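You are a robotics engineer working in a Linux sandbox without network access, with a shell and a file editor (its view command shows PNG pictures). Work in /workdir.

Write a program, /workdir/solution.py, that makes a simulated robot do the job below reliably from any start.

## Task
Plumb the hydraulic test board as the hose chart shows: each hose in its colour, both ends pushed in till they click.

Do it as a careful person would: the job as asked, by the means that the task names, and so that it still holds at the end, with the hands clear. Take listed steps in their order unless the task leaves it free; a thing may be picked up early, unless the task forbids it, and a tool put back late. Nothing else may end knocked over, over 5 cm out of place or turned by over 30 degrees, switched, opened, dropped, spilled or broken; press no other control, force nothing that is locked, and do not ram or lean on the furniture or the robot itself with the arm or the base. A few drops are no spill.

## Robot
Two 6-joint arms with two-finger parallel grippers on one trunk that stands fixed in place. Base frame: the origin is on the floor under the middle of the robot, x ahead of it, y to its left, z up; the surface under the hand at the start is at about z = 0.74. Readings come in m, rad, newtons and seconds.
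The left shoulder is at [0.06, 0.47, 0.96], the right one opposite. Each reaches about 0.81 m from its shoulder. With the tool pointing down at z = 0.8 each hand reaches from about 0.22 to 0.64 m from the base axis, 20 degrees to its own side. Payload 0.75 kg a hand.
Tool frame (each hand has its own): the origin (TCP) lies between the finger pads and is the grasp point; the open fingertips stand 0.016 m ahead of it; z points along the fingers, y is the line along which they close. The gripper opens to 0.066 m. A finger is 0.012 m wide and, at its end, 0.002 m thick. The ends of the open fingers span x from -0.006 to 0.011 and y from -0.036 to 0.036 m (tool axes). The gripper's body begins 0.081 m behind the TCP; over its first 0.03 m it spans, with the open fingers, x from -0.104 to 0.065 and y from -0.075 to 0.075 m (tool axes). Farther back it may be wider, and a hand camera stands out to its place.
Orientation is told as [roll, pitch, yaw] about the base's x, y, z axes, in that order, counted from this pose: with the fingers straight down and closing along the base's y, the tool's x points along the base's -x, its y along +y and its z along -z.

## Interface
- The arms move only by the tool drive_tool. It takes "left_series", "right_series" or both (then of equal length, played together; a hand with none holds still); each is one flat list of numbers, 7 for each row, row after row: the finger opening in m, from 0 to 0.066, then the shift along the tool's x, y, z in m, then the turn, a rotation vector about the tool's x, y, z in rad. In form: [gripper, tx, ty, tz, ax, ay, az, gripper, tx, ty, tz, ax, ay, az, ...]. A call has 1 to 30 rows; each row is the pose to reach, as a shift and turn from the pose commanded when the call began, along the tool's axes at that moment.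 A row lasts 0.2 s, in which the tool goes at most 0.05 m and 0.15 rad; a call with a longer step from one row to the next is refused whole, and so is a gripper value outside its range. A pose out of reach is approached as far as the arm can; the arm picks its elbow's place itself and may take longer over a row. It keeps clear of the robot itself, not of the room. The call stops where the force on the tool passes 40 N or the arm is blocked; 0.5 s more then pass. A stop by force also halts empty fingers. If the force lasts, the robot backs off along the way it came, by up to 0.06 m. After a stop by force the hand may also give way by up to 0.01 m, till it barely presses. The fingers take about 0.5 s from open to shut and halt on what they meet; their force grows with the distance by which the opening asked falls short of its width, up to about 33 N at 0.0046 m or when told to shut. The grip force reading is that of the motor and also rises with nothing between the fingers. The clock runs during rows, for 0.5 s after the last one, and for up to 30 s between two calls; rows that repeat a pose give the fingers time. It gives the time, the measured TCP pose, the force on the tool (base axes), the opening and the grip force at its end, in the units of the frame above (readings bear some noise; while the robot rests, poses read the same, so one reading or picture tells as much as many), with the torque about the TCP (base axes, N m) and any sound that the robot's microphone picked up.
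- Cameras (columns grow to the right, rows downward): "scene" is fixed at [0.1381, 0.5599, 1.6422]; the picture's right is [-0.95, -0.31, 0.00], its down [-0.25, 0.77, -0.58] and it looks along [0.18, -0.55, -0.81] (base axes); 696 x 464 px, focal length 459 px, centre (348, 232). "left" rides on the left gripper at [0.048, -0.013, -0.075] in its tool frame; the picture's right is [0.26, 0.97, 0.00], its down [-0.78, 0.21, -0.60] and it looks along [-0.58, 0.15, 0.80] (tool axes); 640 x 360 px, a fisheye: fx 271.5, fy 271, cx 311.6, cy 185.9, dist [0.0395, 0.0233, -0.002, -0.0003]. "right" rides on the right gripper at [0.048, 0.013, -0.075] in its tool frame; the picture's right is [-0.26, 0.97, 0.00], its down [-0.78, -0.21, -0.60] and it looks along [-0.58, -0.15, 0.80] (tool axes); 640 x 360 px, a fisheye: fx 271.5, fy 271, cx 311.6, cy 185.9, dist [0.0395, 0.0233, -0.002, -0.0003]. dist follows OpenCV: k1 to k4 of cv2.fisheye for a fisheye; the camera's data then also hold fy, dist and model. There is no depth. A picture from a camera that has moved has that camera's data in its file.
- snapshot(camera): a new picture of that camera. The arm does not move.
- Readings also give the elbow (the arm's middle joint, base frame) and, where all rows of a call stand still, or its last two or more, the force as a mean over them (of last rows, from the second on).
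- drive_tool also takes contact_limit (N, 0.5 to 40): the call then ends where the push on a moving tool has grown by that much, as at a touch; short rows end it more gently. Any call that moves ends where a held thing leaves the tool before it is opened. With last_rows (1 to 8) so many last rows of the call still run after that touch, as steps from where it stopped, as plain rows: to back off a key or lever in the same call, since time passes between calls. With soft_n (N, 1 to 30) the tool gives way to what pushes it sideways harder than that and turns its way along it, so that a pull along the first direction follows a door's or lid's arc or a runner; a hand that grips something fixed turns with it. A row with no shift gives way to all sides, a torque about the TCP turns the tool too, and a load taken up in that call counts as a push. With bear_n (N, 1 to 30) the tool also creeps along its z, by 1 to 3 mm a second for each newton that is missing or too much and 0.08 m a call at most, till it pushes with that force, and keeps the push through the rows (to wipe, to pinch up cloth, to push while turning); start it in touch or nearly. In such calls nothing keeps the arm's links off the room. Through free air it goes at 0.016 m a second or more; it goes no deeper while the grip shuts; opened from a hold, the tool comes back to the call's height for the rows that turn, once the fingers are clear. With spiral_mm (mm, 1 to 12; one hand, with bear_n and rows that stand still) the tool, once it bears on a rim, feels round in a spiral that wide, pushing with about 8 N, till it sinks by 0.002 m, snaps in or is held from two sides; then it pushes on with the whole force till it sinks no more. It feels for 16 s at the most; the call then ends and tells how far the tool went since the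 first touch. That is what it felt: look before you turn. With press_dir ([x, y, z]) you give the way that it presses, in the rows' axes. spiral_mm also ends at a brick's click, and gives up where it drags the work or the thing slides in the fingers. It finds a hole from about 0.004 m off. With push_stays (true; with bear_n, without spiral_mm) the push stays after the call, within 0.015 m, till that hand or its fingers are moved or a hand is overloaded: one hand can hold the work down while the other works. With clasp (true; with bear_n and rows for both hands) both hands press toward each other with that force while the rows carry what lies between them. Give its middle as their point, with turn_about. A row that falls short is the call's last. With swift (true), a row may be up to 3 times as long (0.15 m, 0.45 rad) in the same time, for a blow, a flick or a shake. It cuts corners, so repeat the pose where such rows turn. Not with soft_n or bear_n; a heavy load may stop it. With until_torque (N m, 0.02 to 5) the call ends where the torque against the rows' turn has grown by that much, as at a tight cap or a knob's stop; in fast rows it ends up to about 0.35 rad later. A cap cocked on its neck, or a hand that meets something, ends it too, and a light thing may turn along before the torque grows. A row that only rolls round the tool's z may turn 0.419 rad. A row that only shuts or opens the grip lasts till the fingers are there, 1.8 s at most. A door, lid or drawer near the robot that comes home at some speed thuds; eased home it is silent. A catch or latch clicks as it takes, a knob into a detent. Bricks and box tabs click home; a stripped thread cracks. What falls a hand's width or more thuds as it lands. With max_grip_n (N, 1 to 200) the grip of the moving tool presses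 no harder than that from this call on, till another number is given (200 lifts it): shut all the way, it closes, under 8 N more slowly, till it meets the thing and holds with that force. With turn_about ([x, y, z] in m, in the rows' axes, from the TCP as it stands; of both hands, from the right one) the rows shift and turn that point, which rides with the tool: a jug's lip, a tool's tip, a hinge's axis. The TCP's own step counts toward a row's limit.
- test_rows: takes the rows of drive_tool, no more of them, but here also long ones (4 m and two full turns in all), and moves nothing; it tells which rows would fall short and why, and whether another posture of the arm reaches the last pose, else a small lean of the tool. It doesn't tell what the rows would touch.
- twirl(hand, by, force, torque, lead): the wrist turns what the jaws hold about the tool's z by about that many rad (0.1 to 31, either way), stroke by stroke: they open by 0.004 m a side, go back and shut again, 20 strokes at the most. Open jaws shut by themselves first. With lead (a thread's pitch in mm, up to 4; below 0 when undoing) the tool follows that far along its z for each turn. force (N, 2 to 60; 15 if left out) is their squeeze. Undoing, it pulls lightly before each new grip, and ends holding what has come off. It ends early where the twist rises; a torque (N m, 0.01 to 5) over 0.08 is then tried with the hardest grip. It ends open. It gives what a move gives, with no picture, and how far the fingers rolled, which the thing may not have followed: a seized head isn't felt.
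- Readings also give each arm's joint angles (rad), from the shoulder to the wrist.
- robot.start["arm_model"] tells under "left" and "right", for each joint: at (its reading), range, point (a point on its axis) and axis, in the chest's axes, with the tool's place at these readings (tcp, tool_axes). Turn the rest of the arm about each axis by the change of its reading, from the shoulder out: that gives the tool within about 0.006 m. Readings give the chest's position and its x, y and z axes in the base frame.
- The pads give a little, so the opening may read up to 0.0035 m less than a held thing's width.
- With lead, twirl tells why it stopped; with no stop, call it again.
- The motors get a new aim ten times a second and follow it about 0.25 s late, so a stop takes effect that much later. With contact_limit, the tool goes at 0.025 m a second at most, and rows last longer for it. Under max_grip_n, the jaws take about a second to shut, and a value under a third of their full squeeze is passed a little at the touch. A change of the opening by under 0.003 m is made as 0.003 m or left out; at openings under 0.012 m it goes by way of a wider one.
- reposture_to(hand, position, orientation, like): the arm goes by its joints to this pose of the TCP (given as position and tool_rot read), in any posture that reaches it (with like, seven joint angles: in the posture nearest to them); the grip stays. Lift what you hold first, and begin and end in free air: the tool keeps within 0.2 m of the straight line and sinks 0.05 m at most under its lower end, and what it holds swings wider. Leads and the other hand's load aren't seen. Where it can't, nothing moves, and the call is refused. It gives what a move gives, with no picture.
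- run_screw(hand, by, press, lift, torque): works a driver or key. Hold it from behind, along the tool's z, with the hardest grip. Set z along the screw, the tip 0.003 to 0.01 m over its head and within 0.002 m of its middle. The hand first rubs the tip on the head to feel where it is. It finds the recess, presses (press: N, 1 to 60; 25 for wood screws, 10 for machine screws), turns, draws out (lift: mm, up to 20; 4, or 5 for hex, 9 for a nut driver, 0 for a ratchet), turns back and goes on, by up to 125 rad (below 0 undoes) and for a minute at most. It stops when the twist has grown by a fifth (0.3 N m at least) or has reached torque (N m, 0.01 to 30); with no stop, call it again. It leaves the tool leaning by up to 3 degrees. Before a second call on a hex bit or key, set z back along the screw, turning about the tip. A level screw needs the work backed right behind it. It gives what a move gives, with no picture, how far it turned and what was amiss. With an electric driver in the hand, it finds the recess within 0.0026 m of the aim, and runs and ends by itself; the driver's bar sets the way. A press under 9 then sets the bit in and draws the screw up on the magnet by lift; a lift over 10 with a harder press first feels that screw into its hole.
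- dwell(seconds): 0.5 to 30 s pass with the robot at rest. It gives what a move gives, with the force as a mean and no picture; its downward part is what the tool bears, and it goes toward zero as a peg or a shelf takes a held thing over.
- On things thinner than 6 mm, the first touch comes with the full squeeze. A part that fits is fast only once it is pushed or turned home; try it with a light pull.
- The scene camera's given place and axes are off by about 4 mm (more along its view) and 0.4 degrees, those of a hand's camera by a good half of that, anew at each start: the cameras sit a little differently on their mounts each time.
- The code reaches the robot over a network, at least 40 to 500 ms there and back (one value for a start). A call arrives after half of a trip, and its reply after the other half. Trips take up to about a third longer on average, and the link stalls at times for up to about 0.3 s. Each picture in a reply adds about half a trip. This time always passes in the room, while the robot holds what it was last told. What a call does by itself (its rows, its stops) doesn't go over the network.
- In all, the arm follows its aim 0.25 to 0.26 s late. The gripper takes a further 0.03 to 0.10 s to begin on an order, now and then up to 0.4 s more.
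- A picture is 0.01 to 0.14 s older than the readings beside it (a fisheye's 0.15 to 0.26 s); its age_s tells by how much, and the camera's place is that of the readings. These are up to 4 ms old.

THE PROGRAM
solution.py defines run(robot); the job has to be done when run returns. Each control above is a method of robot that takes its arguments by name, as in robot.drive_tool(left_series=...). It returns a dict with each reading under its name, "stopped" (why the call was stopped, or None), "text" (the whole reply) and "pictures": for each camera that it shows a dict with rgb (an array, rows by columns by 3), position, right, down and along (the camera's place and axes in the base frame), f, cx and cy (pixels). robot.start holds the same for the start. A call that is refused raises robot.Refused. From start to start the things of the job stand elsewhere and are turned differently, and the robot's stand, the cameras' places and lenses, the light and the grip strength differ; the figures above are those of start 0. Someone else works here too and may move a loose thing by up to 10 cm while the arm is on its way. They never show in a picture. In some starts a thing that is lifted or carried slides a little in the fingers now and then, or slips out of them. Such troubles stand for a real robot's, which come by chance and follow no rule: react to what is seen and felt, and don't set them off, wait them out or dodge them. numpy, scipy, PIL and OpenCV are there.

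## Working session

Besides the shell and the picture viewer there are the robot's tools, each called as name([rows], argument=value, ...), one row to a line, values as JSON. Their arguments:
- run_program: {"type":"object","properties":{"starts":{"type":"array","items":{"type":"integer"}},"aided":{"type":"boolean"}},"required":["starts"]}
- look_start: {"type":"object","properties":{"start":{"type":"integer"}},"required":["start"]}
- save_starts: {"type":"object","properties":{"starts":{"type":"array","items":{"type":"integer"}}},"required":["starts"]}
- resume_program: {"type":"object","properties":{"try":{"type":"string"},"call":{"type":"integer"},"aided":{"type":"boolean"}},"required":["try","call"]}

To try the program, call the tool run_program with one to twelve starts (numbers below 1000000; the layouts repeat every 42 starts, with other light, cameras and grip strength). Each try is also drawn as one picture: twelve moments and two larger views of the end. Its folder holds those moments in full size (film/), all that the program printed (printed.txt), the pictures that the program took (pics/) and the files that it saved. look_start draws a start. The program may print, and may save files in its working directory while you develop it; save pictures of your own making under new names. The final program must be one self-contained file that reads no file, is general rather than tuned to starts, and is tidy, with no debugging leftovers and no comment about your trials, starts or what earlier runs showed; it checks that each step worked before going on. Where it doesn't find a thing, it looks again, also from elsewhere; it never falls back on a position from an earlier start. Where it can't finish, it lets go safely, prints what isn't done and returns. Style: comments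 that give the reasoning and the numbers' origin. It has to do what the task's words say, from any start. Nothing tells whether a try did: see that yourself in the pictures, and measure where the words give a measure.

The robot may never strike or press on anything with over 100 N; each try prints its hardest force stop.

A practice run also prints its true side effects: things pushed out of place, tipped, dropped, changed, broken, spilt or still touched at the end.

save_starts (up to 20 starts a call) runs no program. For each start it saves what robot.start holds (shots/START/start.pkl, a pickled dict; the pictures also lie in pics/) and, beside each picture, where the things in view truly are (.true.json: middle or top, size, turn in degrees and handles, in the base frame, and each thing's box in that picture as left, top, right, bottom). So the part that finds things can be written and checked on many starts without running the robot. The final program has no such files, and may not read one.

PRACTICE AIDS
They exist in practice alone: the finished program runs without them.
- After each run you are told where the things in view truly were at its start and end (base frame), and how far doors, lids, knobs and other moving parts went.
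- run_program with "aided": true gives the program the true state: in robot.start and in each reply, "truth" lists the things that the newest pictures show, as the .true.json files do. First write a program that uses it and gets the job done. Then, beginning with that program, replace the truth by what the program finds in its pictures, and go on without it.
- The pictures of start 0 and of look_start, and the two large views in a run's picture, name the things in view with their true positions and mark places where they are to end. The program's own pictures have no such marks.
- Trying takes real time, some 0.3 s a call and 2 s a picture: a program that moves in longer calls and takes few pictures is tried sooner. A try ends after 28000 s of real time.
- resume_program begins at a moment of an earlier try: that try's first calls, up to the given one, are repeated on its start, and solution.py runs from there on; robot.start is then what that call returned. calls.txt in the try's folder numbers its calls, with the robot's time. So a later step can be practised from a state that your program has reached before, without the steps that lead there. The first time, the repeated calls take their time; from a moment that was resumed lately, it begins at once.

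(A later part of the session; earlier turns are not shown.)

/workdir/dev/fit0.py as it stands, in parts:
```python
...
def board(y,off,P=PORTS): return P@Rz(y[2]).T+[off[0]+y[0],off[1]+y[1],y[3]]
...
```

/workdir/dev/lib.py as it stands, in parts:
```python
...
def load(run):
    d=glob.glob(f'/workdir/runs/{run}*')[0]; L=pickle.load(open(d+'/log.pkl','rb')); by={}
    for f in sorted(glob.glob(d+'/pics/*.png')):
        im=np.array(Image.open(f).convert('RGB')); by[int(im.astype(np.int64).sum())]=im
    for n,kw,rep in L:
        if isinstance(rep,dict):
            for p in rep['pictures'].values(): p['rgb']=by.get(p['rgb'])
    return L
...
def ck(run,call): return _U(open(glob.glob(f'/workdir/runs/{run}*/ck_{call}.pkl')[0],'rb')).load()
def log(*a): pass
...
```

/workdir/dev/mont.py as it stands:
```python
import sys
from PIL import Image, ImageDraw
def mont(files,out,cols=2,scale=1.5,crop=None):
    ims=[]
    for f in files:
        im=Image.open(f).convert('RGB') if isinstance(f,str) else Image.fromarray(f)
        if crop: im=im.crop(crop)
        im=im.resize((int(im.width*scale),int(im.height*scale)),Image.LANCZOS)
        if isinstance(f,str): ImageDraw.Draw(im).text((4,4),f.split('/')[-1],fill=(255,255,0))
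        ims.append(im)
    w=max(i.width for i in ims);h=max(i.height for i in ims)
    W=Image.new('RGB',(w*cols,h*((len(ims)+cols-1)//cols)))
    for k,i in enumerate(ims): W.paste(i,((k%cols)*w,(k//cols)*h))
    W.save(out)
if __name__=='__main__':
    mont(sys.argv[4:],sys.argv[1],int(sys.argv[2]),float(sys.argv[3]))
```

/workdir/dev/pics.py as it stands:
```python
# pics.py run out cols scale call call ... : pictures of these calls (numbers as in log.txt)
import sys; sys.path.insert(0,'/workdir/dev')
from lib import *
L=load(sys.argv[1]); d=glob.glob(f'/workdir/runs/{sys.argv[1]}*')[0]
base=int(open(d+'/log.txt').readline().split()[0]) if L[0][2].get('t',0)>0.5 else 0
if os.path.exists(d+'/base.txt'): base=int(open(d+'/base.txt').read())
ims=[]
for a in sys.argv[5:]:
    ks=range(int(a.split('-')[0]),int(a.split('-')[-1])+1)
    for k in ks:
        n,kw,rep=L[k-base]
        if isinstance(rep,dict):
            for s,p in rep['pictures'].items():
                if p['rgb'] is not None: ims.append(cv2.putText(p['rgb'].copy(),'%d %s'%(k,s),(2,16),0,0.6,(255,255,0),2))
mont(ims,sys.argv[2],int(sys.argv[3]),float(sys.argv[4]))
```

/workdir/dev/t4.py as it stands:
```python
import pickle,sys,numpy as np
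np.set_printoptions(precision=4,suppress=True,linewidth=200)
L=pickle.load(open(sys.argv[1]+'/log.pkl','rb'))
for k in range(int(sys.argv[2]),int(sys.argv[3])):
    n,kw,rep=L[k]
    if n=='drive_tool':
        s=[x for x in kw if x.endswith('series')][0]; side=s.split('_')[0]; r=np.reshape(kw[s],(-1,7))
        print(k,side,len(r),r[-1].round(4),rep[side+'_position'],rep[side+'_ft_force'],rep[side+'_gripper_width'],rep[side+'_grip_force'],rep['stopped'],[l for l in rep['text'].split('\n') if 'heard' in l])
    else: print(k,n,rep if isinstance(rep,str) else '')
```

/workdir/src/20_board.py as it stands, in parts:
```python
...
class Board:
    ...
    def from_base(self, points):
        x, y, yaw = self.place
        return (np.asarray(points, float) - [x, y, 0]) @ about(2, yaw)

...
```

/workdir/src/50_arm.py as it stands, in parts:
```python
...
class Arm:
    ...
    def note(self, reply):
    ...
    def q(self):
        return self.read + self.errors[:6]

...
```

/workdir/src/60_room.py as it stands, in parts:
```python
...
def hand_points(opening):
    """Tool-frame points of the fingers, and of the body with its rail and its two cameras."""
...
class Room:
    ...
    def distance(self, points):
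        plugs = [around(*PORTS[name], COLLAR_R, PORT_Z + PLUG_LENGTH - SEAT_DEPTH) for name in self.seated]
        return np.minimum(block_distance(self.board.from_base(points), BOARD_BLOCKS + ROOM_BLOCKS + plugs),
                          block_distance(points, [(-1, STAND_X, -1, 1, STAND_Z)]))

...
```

View /workdir/v/a.png

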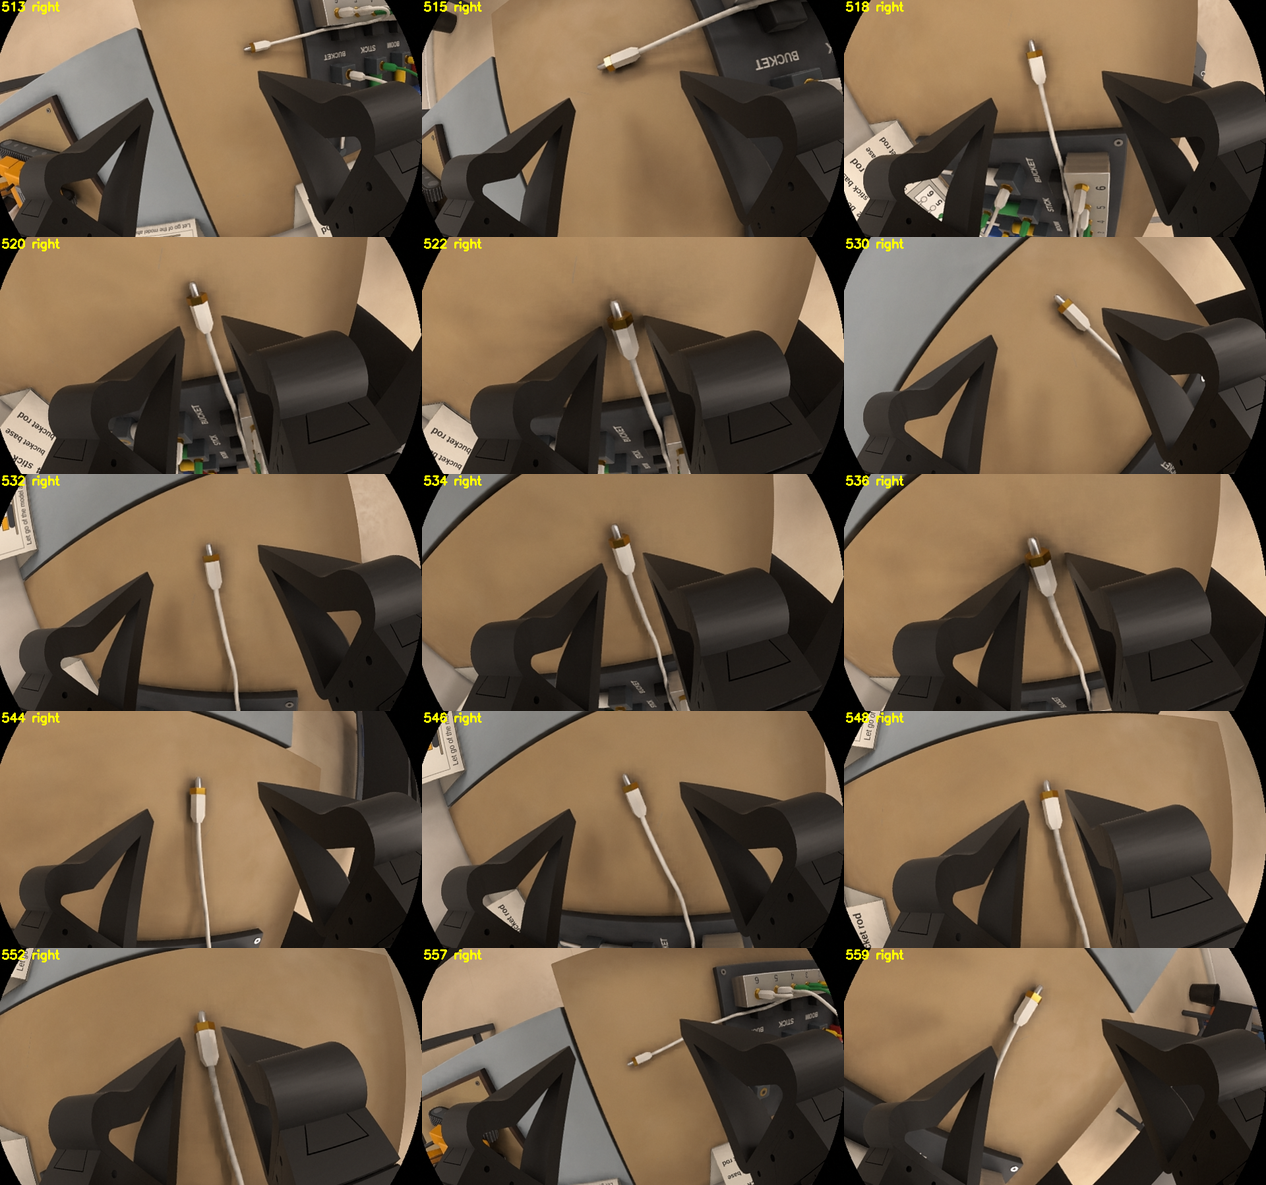

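```bash
cd /workdir; python3 dev/t4.py runs/033_start7 547 556; grep "^55[0-9].*picked\|^56[0-9].*picked" runs/033_start7/log.txt; cat > dev/j4.py <<'E'
import sys; sys.path.insert(0,'/workdir/dev')
from lib import *
run,c,side=sys.argv[1],int(sys.argv[2]),sys.argv[3]
L=pickle.load(open('runs/%s/log.pkl'%run,'rb')); job=ck(run,c); a=job.hands[side=='right'].arm; room=job.room
for k in map(int,sys.argv[4:]):
    rep=L[k][2]; a.note(rep); p,R=a.pose
    print(k,'tcp board',job.board.from_base(p),'w',a.width,'F',rep[side+'_ft_force'],'T',rep[side+'_torque'],'q',a.q.round(2))
    for name,P in zip(('fingers','body'),hand_points(a.width)):
        W=p+P@R.T; d=room.distance(W); i=d.argsort()[:2]; print('  ',name,d[i],P[i].round(3).tolist(),job.board.from_base(W[i]).round(3).tolist())
E
python3 dev/j4.py 033_start7 542 right 549 550 551 564
```

```text
547 right 7 [ 0.024  -0.0152  0.0023  0.0205 -0.1522  0.282  -0.2761] [0.3949, -0.3277, 0.7779] [-6.8, -5.9, 4.1] 0.0238 0.1 None []
548 snapshot 
549 right 8 [ 0.024  -0.0144  0.0004  0.0222 -0.0052  0.0593  0.0104] [0.3985, -0.329, 0.7542] [-2.3, -4.4, 5.3] 0.0238 0.0 None []
550 right 1 [ 0.024   0.0094  0.0046 -0.0148 -0.0024 -0.0105 -0.0056] [0.3926, -0.3281, 0.7624] [7.6, 5.5, -7.8] 0.0238 0.1 None []
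551 right 6 [ 0.024  -0.0115  0.0043  0.0187 -0.0058  0.0128 -0.0137] [0.3962, -0.326, 0.7605] [-2.5, -4.6, 28.0] 0.0238 0.1 None []
552 snapshot 
553 right 2 [ 0.      0.0069 -0.0082 -0.0134  0.0193 -0.0188 -0.009 ] [0.3957, -0.3265, 0.761] [-1.5, -2.5, 2.9] 0.0 26.0 None []
554 right 2 [ 0.024   0.0013  0.0001 -0.0003 -0.0029 -0.0005 -0.0006] [0.3948, -0.3264, 0.7606] [-0.2, 0.0, -2.3] 0.0242 0.1 None []
555 right 3 [ 0.024   0.0212  0.004  -0.0315 -0.0048 -0.0075 -0.0004] [0.3927, -0.3274, 0.7932] [8.1, 4.7, -7.9] 0.0242 0.1 None []
553 1336s   picked mid [ 0.3972 -0.349   0.7434] az -81 dip -0 s 0.76  miss [-4.5  1.2 -2.5] theta 52.8 back 25.1 n -8.2 y 2.1 w 0.0000
566 1366s   picked mid [ 0.3974 -0.3492  0.7428] az -82 dip 0 s 0.77  miss [-0.1  0.6 -0.4] theta 56.9 back 23.4 n -0.1 y -0.5 w 0.0121
549 tcp board [ 0.0577 -0.2962  0.7568] w 0.0238 F [-2.3, -4.4, 5.3] T [0.39, 0.17, -0.26] q [ 0.67  0.67  1.84 -0.65  1.09 -0.58]
   fingers [0.0002 0.0003] [[-0.006, 0.014, 0.016], [-0.006, 0.012, 0.016]] [[0.045, -0.303, 0.74], [0.047, -0.303, 0.74]]
   body [0.0013 0.0092] [[-0.11, 0.021, -0.117], [-0.099, 0.021, -0.095]] [[0.014, -0.142, 0.781], [0.018, -0.164, 0.771]]
550 tcp board [ 0.0519 -0.2955  0.765 ] w 0.0238 F [7.6, 5.5, -7.8] T [0.28, -0.19, 0.17] q [ 0.68  0.64  1.86 -0.63  1.11 -0.61]
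   fingers [0.0087 0.0087] [[-0.006, -0.014, 0.016], [-0.006, -0.012, 0.016]] [[0.066, -0.298, 0.749], [0.064, -0.299, 0.749]]
   body [0.0019 0.0089] [[-0.11, 0.021, -0.117], [-0.099, 0.021, -0.095]] [[0.007, -0.142, 0.79], [0.01, -0.164, 0.779]]
551 tcp board [ 0.0553 -0.2933  0.763 ] w 0.0238 F [-2.5, -4.6, 28.0] T [3.36, 1.17, 0.04] q [ 0.68  0.65  1.86 -0.64  1.08 -0.63]
   fingers [0.0066 0.0066] [[-0.006, -0.014, 0.016], [-0.006, -0.012, 0.016]] [[0.07, -0.296, 0.747], [0.068, -0.296, 0.747]]
   body [0.0016 0.0083] [[-0.11, 0.021, -0.117], [-0.099, 0.021, -0.095]] [[0.005, -0.142, 0.79], [0.009, -0.163, 0.779]]
564 tcp board [ 0.0538 -0.2969  0.7547] w 0.0242 F [-6.3, -4.0, 4.4] T [-0.23, 0.21, -0.17] q [ 0.64  0.63  1.89 -0.6   1.01 -0.65]
   fingers [-0.002 -0.002] [[-0.006, -0.014, 0.016], [-0.006, -0.012, 0.016]] [[0.068, -0.298, 0.738], [0.066, -0.299, 0.738]]
   body [0.0064 0.0122] [[-0.11, 0.021, -0.117], [-0.099, 0.021, -0.095]] [[0.008, -0.146, 0.793], [0.012, -0.167, 0.78]]
```

```bash
cd /workdir; awk '$1>=197 && $1<=215 || $1>=280 && $1<=315' runs/033_start6/log.txt | grep -v "rings\|tap\|ck$" | cut -c1-250;  awk '$1>=263 && $1<=280' runs/033_start7/log.txt | grep -v "rings\|tap\|ck$" | cut -c1-450; python3 dev/pics.py 033_start6 v/a.png 3 0.66 198-209 281-310
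```

```text
197 435s == plug yellow 2 anchor None
200 443s  near ends yellow ['mid [0.3868 0.174  0.7467] az 175 dip 1 s 0.76', 'mid [0.3841 0.274  0.747 ] az 167 dip 1 s 0.73', 'mid [0.4296 0.1762 0.7458] az 12 dip 0 s 0.36', 'mid [0.5338 0.2192 0.746 ] az 30 dip -0 s 0.32', 'mid [0.4532 0.1776 0.7
204 453s   close look mid [0.3866 0.1739 0.7467] az 173 dip -3 s 0.72 [true [ 0.4 -4.9 -0.7] dip 0]
204 453s   crowded 0
204 453s   crowded 0
206 457s   above mid [0.3866 0.1739 0.7466] az 173 dip -1 s 0.74 now 0.76 LOOSE [24. 90.  0.  0.  0.] 0.0240 [-0.72  0.66  1.64 -0.04  0.88 -0.57]
209 462s   picked mid [0.3867 0.174  0.7466] az 173 dip 0 s 0.76 [true [ 0.3 -5.  -0.6] dip 0] miss [-0.7 -0.2 -1.7] theta 88.6 back 24.2 n -1.8 y -0.4 w 0.0115
211 467s   dangle mid [0.5217 0.2316 0.9621] az -179 dip 20 s 1.00 [-0.54  0.39  1.34  0.19  1.14 -0.61]
215 474s   laid mid [0.3181 0.2276 0.7461] az -179 dip -0 s 1.00 [-0.73  0.45  2.06 -0.03  0.65 -0.72]
215 474s == plug yellow 2 anchor None
280 605s == plug yellow boom base anchor 1
282 610s  loose end? ['mid [0.3282 0.1886 0.7528] az 132 dip 11 s 0.72[true [ 0.8 -3.6 -4.8] dip 17]', 'mid [ 0.3505 -0.0334  0.7852] az -90 dip 2 s 0.68[true [-0.5 16.4  3.8] dip 90]', 'mid [0.3313 0.19   0.766 ] az 136 dip 27 s 0.68[true [ -2.3  -5
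289 636s   close look mid [0.3276 0.188  0.7484] az 134 dip 16 s 0.73 [true [ 1.4 -3.  -0.4] dip 17]
289 636s   crowded 0
289 636s   crowded 0
291 643s   above mid [0.3277 0.1881 0.7482] az 133 dip 17 s 0.76 now 0.80 LOOSE [24. 70.  0.  0.  4.] 0.0240 [-0.81  0.56  1.85 -0.    0.8  -0.  ]
296 651s   picked mid [0.3277 0.188  0.7485] az 133 dip 17 s 0.68 [true [ 2.3 -3.  -1.5] dip 4] miss [-2.5  2.1 -7.9] theta 71.7 back 28.1 n -2.8 y 0.0 w 0.0000
300 657s  loose end? ['mid [0.3259 0.1852 0.7545] az 141 dip 4 s 0.72[true [-0.9 -4.2 -8.5] dip 3]', 'mid [0.3343 0.19   0.7886] az 148 dip 24 s 0.54[true [ -9.3  -9.  -42.6] dip 3]', 'mid [ 0.3639 -0.0205  0.8044] az -127 dip 24 s 0.53[true [-13.9  
307 682s   close look mid [0.3242 0.1844 0.7466] az 141 dip 4 s 0.77 [true [ 0.8 -3.4 -0.6] dip 3]
310 691s   above mid [0.3243 0.1844 0.7467] az 140 dip 4 s 0.79 now 0.79 firm [24. 57.  0.  0.  2.] 0.0240 [-0.79  0.84  1.4  -0.05  1.41 -0.08]
313 695s   picked mid [0.3245 0.1843 0.7468] az 140 dip 4 s 0.80 [true [ 0.5 -3.3 -0.8] dip 2] miss [-1.2  0.5 -1.2] theta 57.0 back 24.7 n 0.8 y -0.7 w 0.0122
314 696s   port boom base az -95 [-0.63  0.85  1.46  1.72 -0.81 -1.06]
263 652s == plug yellow boom base anchor 1
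265 658s  loose end? ['mid [0.4095 0.1979 0.7511] az 111 dip 6 s 0.70[true [ 4.5  4.1 -5.1] dip 4]', 'mid [ 0.3433 -0.0355  0.7861] az -94 dip -3 s 0.67[true [ 6.7 18.5  2.9] dip 89]', 'mid [0.4074 0.1977 0.7653] az 106 dip 39 s 0.65[true [  6.6   4.3 -19.3] dip 4]', 'mid [0.4052 0.1984 0.7771] az 103 dip 46 s 0.61[true [  8.8   3.6 -31.1] dip 4]', 'mid [0.4427 0.0448 0.7553] az 92 dip -13 s 0.56[true [ 62.3 -45.8  33.7] dip 90]', 'mid [ 0.3444 -
265 658s TROUBLE 4.5425 3
267 665s TROUBLE 4.7388 3
270 676s   close look mid [ 0.3714 -0.0381  0.7795] az -32 dip 57 s 0.49 [true [-21.4  21.1   9.5] dip 89]
273 688s  loose end? ['mid [0.4097 0.1975 0.7521] az 111 dip 8 s 0.72[true [ 4.3  4.5 -6.1] dip 4]', 'mid [0.4074 0.1972 0.7667] az 104 dip 44 s 0.65[true [  6.6   4.8 -20.7] dip 4]', 'mid [ 0.3447 -0.0426  0.7892] az -86 dip -1 s 0.62[true [ 5.3 25.6 -0.2] dip 89]', 'mid [0.4425 0.0376 0.7574] az 91 dip -21 s 0.58[true [ 62.5 -38.6  31.6] dip 90]', 'mid [0.4025 0.1989 0.7927] az 96 dip 61 s 0.57[true [ 11.5   3.1 -46.7] dip 4]', 'mid [0.439  0.0
278 701s   close look mid [0.4109 0.1976 0.7447] az 112 dip 3 s 0.74 [true [3.1 4.4 1.3] dip 4]
280 706s   above mid [0.411  0.1974 0.745 ] az 112 dip 2 s 0.76 now 0.77 firm [24. 52.  0.  0.  0.] 0.0240 [-0.78  1.06  0.97  0.23  1.68  0.37]
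```

View /workdir/v/a.png

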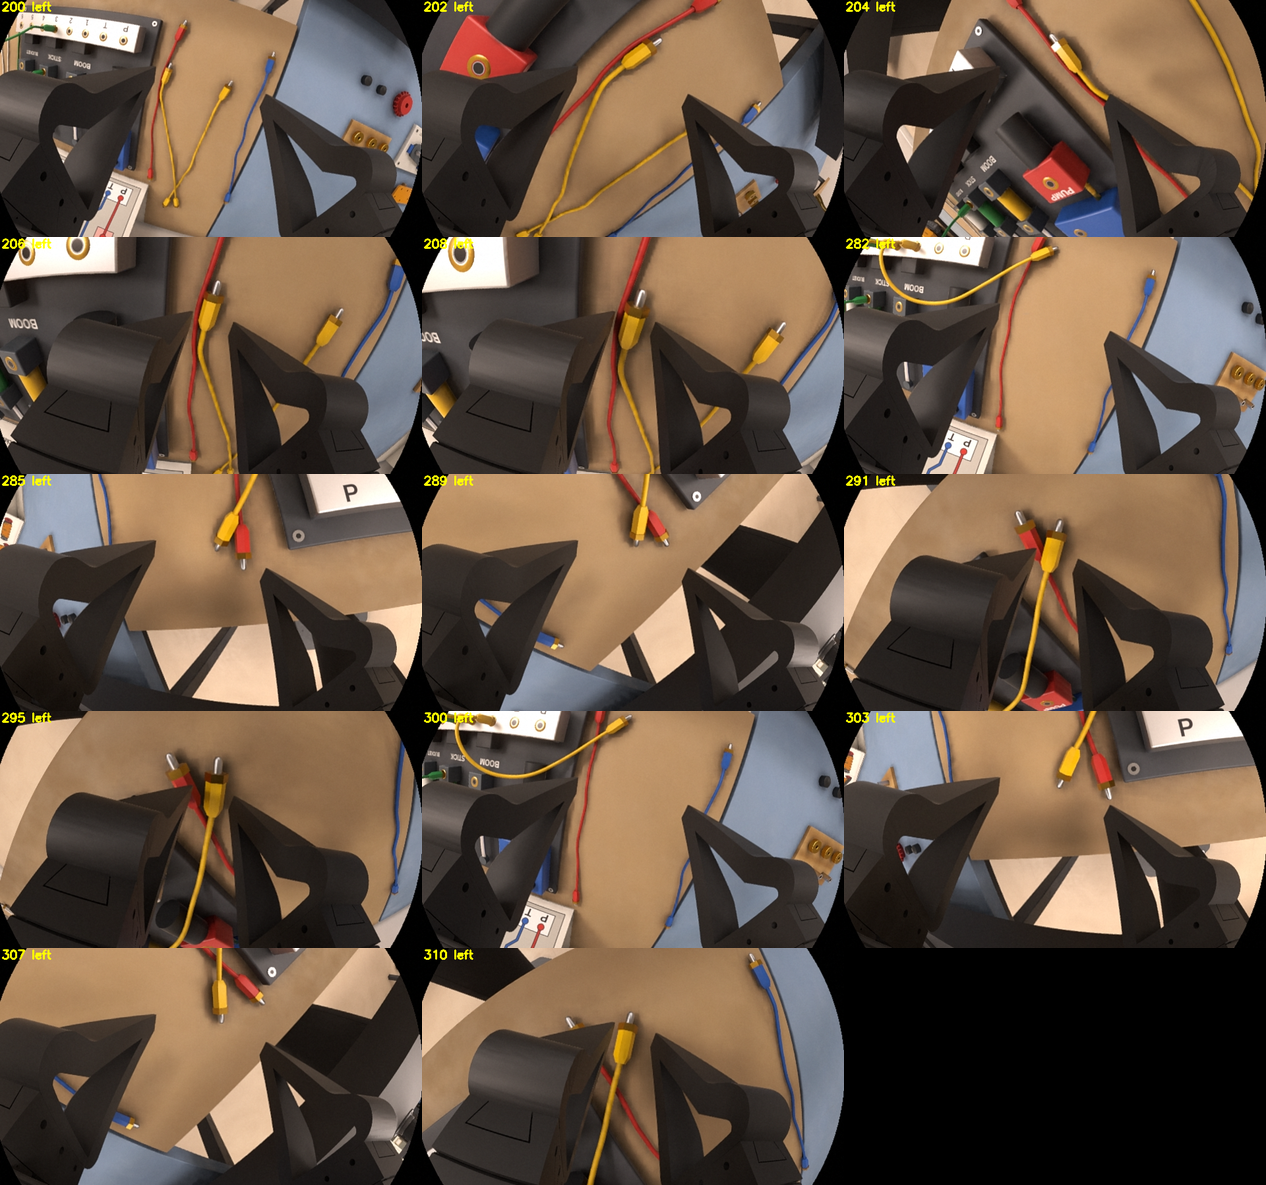

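```bash
cd /workdir; ls; wc -l src/*.py; cat dev/mk.sh; cat dev/go.py; cat dev/harness.py; cat dev/cfg.txt
```

```text
__pycache__
dev
pics
runs
shots
solution.py
src
start0
v
  134 src/10_geometry.py
   44 src/20_board.py
  206 src/30_view.py
  161 src/40_plugs.py
  193 src/50_arm.py
   55 src/55_calibration.py
  144 src/60_room.py
  495 src/70_hand.py
  203 src/80_job.py
 1635 total
#!/bin/bash
# mk.sh experiment.py : library + experiment + harness -> solution.py
cd /workdir; cat src/[1-8]*.py dev/$1 dev/harness.py > solution.py; python3 -m py_compile solution.py


def run(robot):
    cfg = eval(open('/workdir/dev/cfg.txt').read())
    k = int(os.getcwd().split('start')[-1])
    LIMIT[0] = cfg.get('limit', 1e9)
    if robot.start.get('t', 1) > 0.5:
        job = restore(robot, *cfg[k]); LIMIT[0] = robot.start.get('t', 0) + cfg.get('limit', 1e9)
    else:
        job = Job(robot); job.calibrate(); job.todo = []; job.laid = None
        if not cfg.get('rows'):
            for c, g, t in job.passes(): job.todo += [('give', c, g, t), ('receive', c, t)]
        for h in job.hands:
            rows = [r for r in ROWS[h.arm.side] if not cfg.get('rows') or r[1] in cfg['rows'][k]]
            if rows: job.todo += [('connect', h, r[0], r[1:]) for r in rows] + [('home', h)]
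        checkpoint(job)
    while job.todo:
        what, *a = job.todo[0]
        if what == 'give': job.laid = job.give(*a)
        if what == 'receive': job.receive(*a, job.laid)
        if what == 'connect': job.connect(*a)
        if what == 'home': a[0].go_home()
        job.todo.pop(0)
        if what != 'connect': checkpoint(job)
    log('END', len(job.room.seated), sorted(job.room.seated)); print(len(job.room.seated), 'seated')


# ---- development harness (not part of the final program)
import pickle, time, traceback, os
np.set_printoptions(precision=4, suppress=True, linewidth=200)
_inner_run = run
class Rec:
    def __init__(s, robot, past=()):
        s.r = robot; s.Refused = robot.Refused; s.log = [('start', {}, s.slim(robot.start))]; s.start = robot.start
    def slim(s, rep):
        rep = dict(rep); rep['pictures'] = {k: {**p, 'rgb': int(np.asarray(p['rgb'], np.int64).sum())} for k, p in rep.get('pictures', {}).items()}
        return rep
    def __getattr__(s, name):
        def call(**kw):
            try: rep = getattr(s.r, name)(**kw)
            except s.Refused as e:
                s.log.append((name, kw, str(e))); raise
            s.log.append((name, kw, s.slim(rep)))
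            if 't' in rep: NOW[0] = rep['t']
            NOW[1] += 1
            return rep
        return call
class Limit(BaseException): pass
LIMIT = [1e9]
NOW = [0, 0]; LOG = []
def log(*a):
    LOG.append('%d %.0fs ' % (NOW[1] + BASE[0], NOW[0]) + ' '.join(('%.4f' % x if isinstance(x, float) else str(x)) for x in a))
    with open('log.txt', 'a') as f: f.write(LOG[-1] + '\n')
def said(rep):
    return ' | '.join(l for l in rep['text'].split('\n') if not l.startswith(('left_', 'right_', 'chest', 't:')))
def run(robot):
    r = Rec(robot); t0 = time.time(); c0 = time.process_time()
    try: _inner_run(r)
    except Limit: log('LIMIT')
    except Exception: print(traceback.format_exc()[-1500:]); log(traceback.format_exc())
    finally:
        log('real %.0f cpu %.0f' % (time.time() - t0, time.process_time() - c0))
        pickle.dump(r.log, open('log.pkl', 'wb'))
class _P(pickle.Pickler):
    def persistent_id(s, o):
        if isinstance(o, type) and globals().get(o.__name__) is o and o.__module__ == __name__: return o.__name__
        if type(o).__name__ in ('Rec', 'Stub', 'Replay'): return 'robot'
def checkpoint(obj, name=None):
    with open(name or 'ck_%d.pkl' % (NOW[1] + BASE[0]), 'wb') as f: _P(f).dump(obj)
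    log('  ck')
    if NOW[0] > LIMIT[0]: raise Limit()
BASE = [0]
def restore(robot, run, call):
    import glob
    class U(pickle.Unpickler):
        def persistent_load(s, k): return robot if k == 'robot' else globals()[k]
    BASE[0] = call; open('base.txt', 'w').write(str(call))
    return U(open(glob.glob('/workdir/runs/%s*/ck_%d.pkl' % (run, call))[0], 'rb')).load()
def show(p): return 'mid %s az %.0f dip %.0f s %.2f' % (p.middle.round(4), azimuth(p.axis) / DEG, -np.arcsin(p.axis[2]) / DEG, p.score)
def inhand(h):
    n = np.array([h.axis[2], 0, -h.axis[0]]); d = h.tip - PINCH
    return 'theta %.1f back %.1f n %.1f' % (np.arctan2(h.axis[0], h.axis[2]) / DEG, d @ h.axis * 1000, d @ n * 1000)
def truths(arm, colour):
    for n, kw, rep in arm.robot.log[::-1]:
        if isinstance(rep, dict) and rep.get('pictures'): return [t for t in rep.get('truth', []) if t['name'] == colour + ' hose end']
    return []
def tell(arm, colour, plug):
    ts = truths(arm, colour)
    if not ts: return ''
    t = min(ts, key=lambda t: norm(np.array(t['centre']) - plug.middle))
    return '[true %s dip %d]' % (((np.array(t['centre']) - plug.middle) * 1000).round(1), 90 - t['tilt'])
{'limit':1500}
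```

```bash
cd /workdir; cat src/80_job.py
```

```text
# ------------------------------------------------------------------ the order of work
# Each hand starts in the middle of the board and works outward, so it never has to reach
# through a finished hose.  Neither reaches the far ports of the other, so hoses that lie on
# the wrong side are passed over first, while the manifold's top is still bare.

ROWS = {"left": CHART[4::-1], "right": CHART[5:]}

# Where to look when a hose isn't at its side's usual place (x, y outward in the board frame).
LOOKOUTS = [(0.06, 0.22), (0.06, 0.33), (0.02, 0.12), (0.2, 0.28), (0.15, 0.1), (0.03, -0.05), (0.0, 0.42), (-0.09, 0.2)]


class Job:
    def __init__(self, robot):
        self.robot, self.board = robot, Board()
        self.room = Room(self.board)
        self.hands = [Hand(Arm(robot, side), self.room) for side in ("left", "right")]

    # -------------------------------------------------------------- getting ready

    def calibrate(self):
        arms = [hand.arm for hand in self.hands]
        calibration = Calibration(arms, self.board)
        for arm in arms:
            calibration.add(arm.view_of(self.robot.start["pictures"][arm.side]))
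        for arm in arms[::-1]:
            arm.swing(arm.home)
        for hand in self.hands:
            arm, greys = hand.arm, []
            for higher in (0, 0.03, 0.06):
                for x, y, z, inward, lean, roll in CALIBRATION_POSES:
                    axes = leaning(-arm.outward * inward * DEG, lean * DEG) @ about(2, arm.outward * roll * DEG)
                    _, posture = self.room.best(arm, hand.spot(x, y, z + higher)[None], axes[None])
                    if posture is not None and arm.move(posture, rest=SETTLE):
                        view = arm.look()
                        if calibration.add(view):
                            greys += self.manifold_greys(view)
                if calibration.count(arm) >= 5:
                    break
            else:
                return False
            if greys:
                arm.gains = 1 / np.median(greys, 0)
            log(arm.side, (arm.errors * np.repeat([57.3, 57.3, 1000, 57.3], 3)).round(1), self.board.place, arm.gains.round(3))  # dev
            hand.go_home()
        log(np.array([np.sqrt((m ** 2).mean()) for m in calibration.misses(np.r_[arms[0].errors, arms[1].errors, self.board.place])]).round(2))  # dev
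        return True

    def manifold_greys(self, view):
        """The bare metal between the ports is grey, so its tint is the camera's."""
        points = self.board.to_base([(0, y, PORT_Z) for y in np.linspace(-0.114, 0.114, 7)])
        samples = view.read(view.rgb, view.project(points)).astype(float)[view.sees(points) > 0.9]
        return [rgb / rgb.mean() for rgb in samples if rgb.min() > 60 and rgb.max() < 240]

    # -------------------------------------------------------------- finding and taking

    def near_ends(self, hand, view, colour):
        """The plugs of this colour that lie toward the robot on a hand's side, innermost first."""
        def beside(points):
            x, y, _ = self.board.from_base(points).T
            return (y * hand.arm.outward > 0.18) & (x < 0.19)

        plugs = hand.plugs_in([view], colour, beside, flat=True) if view else []
        log(' near ends', colour, [show(p) for p in plugs])  # dev
        return sorted((p for p in plugs if p.score > GOOD_SCORE), key=lambda p: abs(p.middle[1] - self.board.place[1]))

    def free_ends(self, hand, colour):
        """Ends of a hose that is in no port yet: from the usual view, then from farther afield."""
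        yield from self.near_ends(hand, hand.survey(), colour)
        for x, y in LOOKOUTS:
            view = hand.view(hand.spot(x, y), DOWN, 0.22)
            plugs = hand.plugs_in([view], colour) if view else []
            log(' lookout', x, y, [show(p) for p in plugs])  # dev
            yield from (p for p in plugs if p.score > GOOD_SCORE - 0.06)

    def tethered_ends(self, hand, colour, anchor, expected):
        """The loose end of the hose in port `anchor`.  A hose leaves a plug straight for 3 cm or so,
        and what is left of it has to span the rest; that rules out other hoses of its colour."""
        port = self.board.port(anchor)
        top = port + (PLUG_LENGTH - SEAT_DEPTH + 0.03) * UP
        around_port = [port + 0.14 * heading(azimuth(expected - port) + a * DEG) for a in (0, 50, -50, 100, -100, 180)]
        for spot in [expected, *around_port]:
            view = hand.view(spot * [1, 1, 0] + 0.755 * UP, DOWN, 0.22, hand.arm.home)
            plugs = hand.plugs_in([view], colour, lambda p: norm(p - port) < HOSE_LENGTH + 0.03) if view else []
            log(' loose end?', [show(p) + tell(hand.arm, colour, p) for p in plugs])  # dev
            plugs = [p for p in plugs if p.score > GOOD_SCORE - 0.06
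                     and norm(p.at(PLUG_LENGTH + 0.03) - top) < HOSE_LENGTH - 0.05]
            yield from sorted(plugs, key=lambda p: -p.score - 0.2 * p.axis @ level(p.middle - port))

    def fetch(self, hand, colour, firm, search, known=None):
        """Take a plug.  Each failed try may have moved things, so the search then starts afresh."""
        failed = []
        for _ in range(5):
            plug = known or next((p for p in search() if sum(norm(p.middle - f) < 0.015 for f in failed) < 2), None)
            if plug is None:
                return False
            if hand.pick(colour, plug, firm):
                return True
            known = None
            failed.append(plug.middle)
        return False

    # -------------------------------------------------------------- passing over

    def give(self, colour, giver, taker):
        """Lay one end of a hose along the manifold, where both hands reach.  Gives that plug."""
        log('== give', colour, giver.arm.side)  # dev
        laid = None
        if self.fetch(giver, colour, False, lambda: self.free_ends(giver, colour)):
            middles = taker.spot(-0.005, np.linspace(-0.1, 0.1, 11), PORT_Z)
            across = np.full(len(middles), self.board.place[2] + taker.arm.outward * np.pi / 2)
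            laid = giver.lay(middles, across, 15 * np.abs(middles[:, 1] - 0.05 * taker.arm.outward))
            if giver.held:
                giver.set_down()
        giver.go_home()
        return laid

    def receive(self, colour, taker, laid):
        """Take that end, lift the hose clear of the board and lay it with the taker's own."""
        log('== receive', colour, taker.arm.side)  # dev
        taker.survey()
        if self.fetch(taker, colour, False, lambda: self.ends_on_board(taker, colour), laid):
            taker.park(heights=(1.0, 1.1))
            if taker.held:
                taker.set_down()
        taker.go_home()

    def ends_on_board(self, hand, colour):
        for x, y in ((0, 0), (0, 0.1), (0, -0.1), (0.1, 0)):
            view = hand.view(hand.spot(x, y, 0.76), DOWN, 0.2)
            plugs = hand.plugs_in([view], colour, lambda p: np.abs(self.board.from_base(p)[:, 1]) < 0.18) if view else []
            log(' on board', x, y, [show(p) for p in plugs])  # dev
            yield from (p for p in plugs if p.score > GOOD_SCORE - 0.06)

    def passes(self):
        """The hoses that lie on the wrong side, as (colour, giver, taker), the last needed first."""
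        spare = {}
        for hand in self.hands:
            view = hand.survey()
            for colour in COLOURS:
                spare[hand, colour] = (sum(p.axis[0] < 0 for p in self.near_ends(hand, view, colour))
                                       - sum(row[0] == colour for row in ROWS[hand.arm.side]))
            hand.go_home()
        passes = []
        for taker, giver in (self.hands[::-1], self.hands):
            for colour in dict.fromkeys(row[0] for row in ROWS[taker.arm.side][::-1]):
                # A hose that the giver has no use for is worth a search even if it wasn't seen.
                unused = all(row[0] != colour for row in ROWS[giver.arm.side])
                count = max(spare[giver, colour], -spare[taker, colour]) if unused else min(
                    spare[giver, colour], -spare[taker, colour])
                passes += [(colour, giver, taker)] * count
        return passes

    # -------------------------------------------------------------- plumbing

    def connect(self, hand, colour, ports):
        room, known, landing = self.room, None, None
        for _ in range(8):
            free = [name for name in ports if name not in room.seated]
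            if not free:
                break
            anchor = next((name for name in ports if name in room.seated), None)
            log('== plug', colour, free[0], 'anchor', anchor)  # dev
            if anchor:
                middles, _, cost = hand.landings(anchor, 0.19)
                landing = room.trailing[1] if room.trailing else middles[cost.argmin()]
                found = self.fetch(hand, colour, True, lambda: self.tethered_ends(hand, colour, anchor, landing), known)
            else:
                found = self.fetch(hand, colour, True, lambda: self.free_ends(hand, colour), known)
            known = None
            if not found:
                break
            if hand.firm and anchor:
                hand.plug_in(free[0], self.board.port(anchor), TETHERED)
            elif hand.firm:
                # Lifted clear and lowered again, the other end lands where it can be taken.
                middles, _, cost = hand.landings(free[0], 0.2)
                landing = middles[cost.argmin()]
                log('  landing', landing.round(3))  # dev
                if hand.dangle(landing, hand.carried().axis) and hand.plug_in(free[0], landing, (0, 0)):
                    room.trailing = free[0], landing
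            if hand.held:
                known = hand.put_aside(anchor)
            checkpoint(self)  # dev
        room.trailing = None

    def work(self):
        if not self.calibrate():
            print("The ports could not be found.")
            return
        for colour, giver, taker in self.passes():
            self.receive(colour, taker, self.give(colour, giver, taker))
        for hand in self.hands:
            for colour, *ports in ROWS[hand.arm.side]:
                self.connect(hand, colour, ports)
            hand.go_home()


def run(robot):
    job = Job(robot)
    job.work()
    print(sorted(job.room.seated))
```

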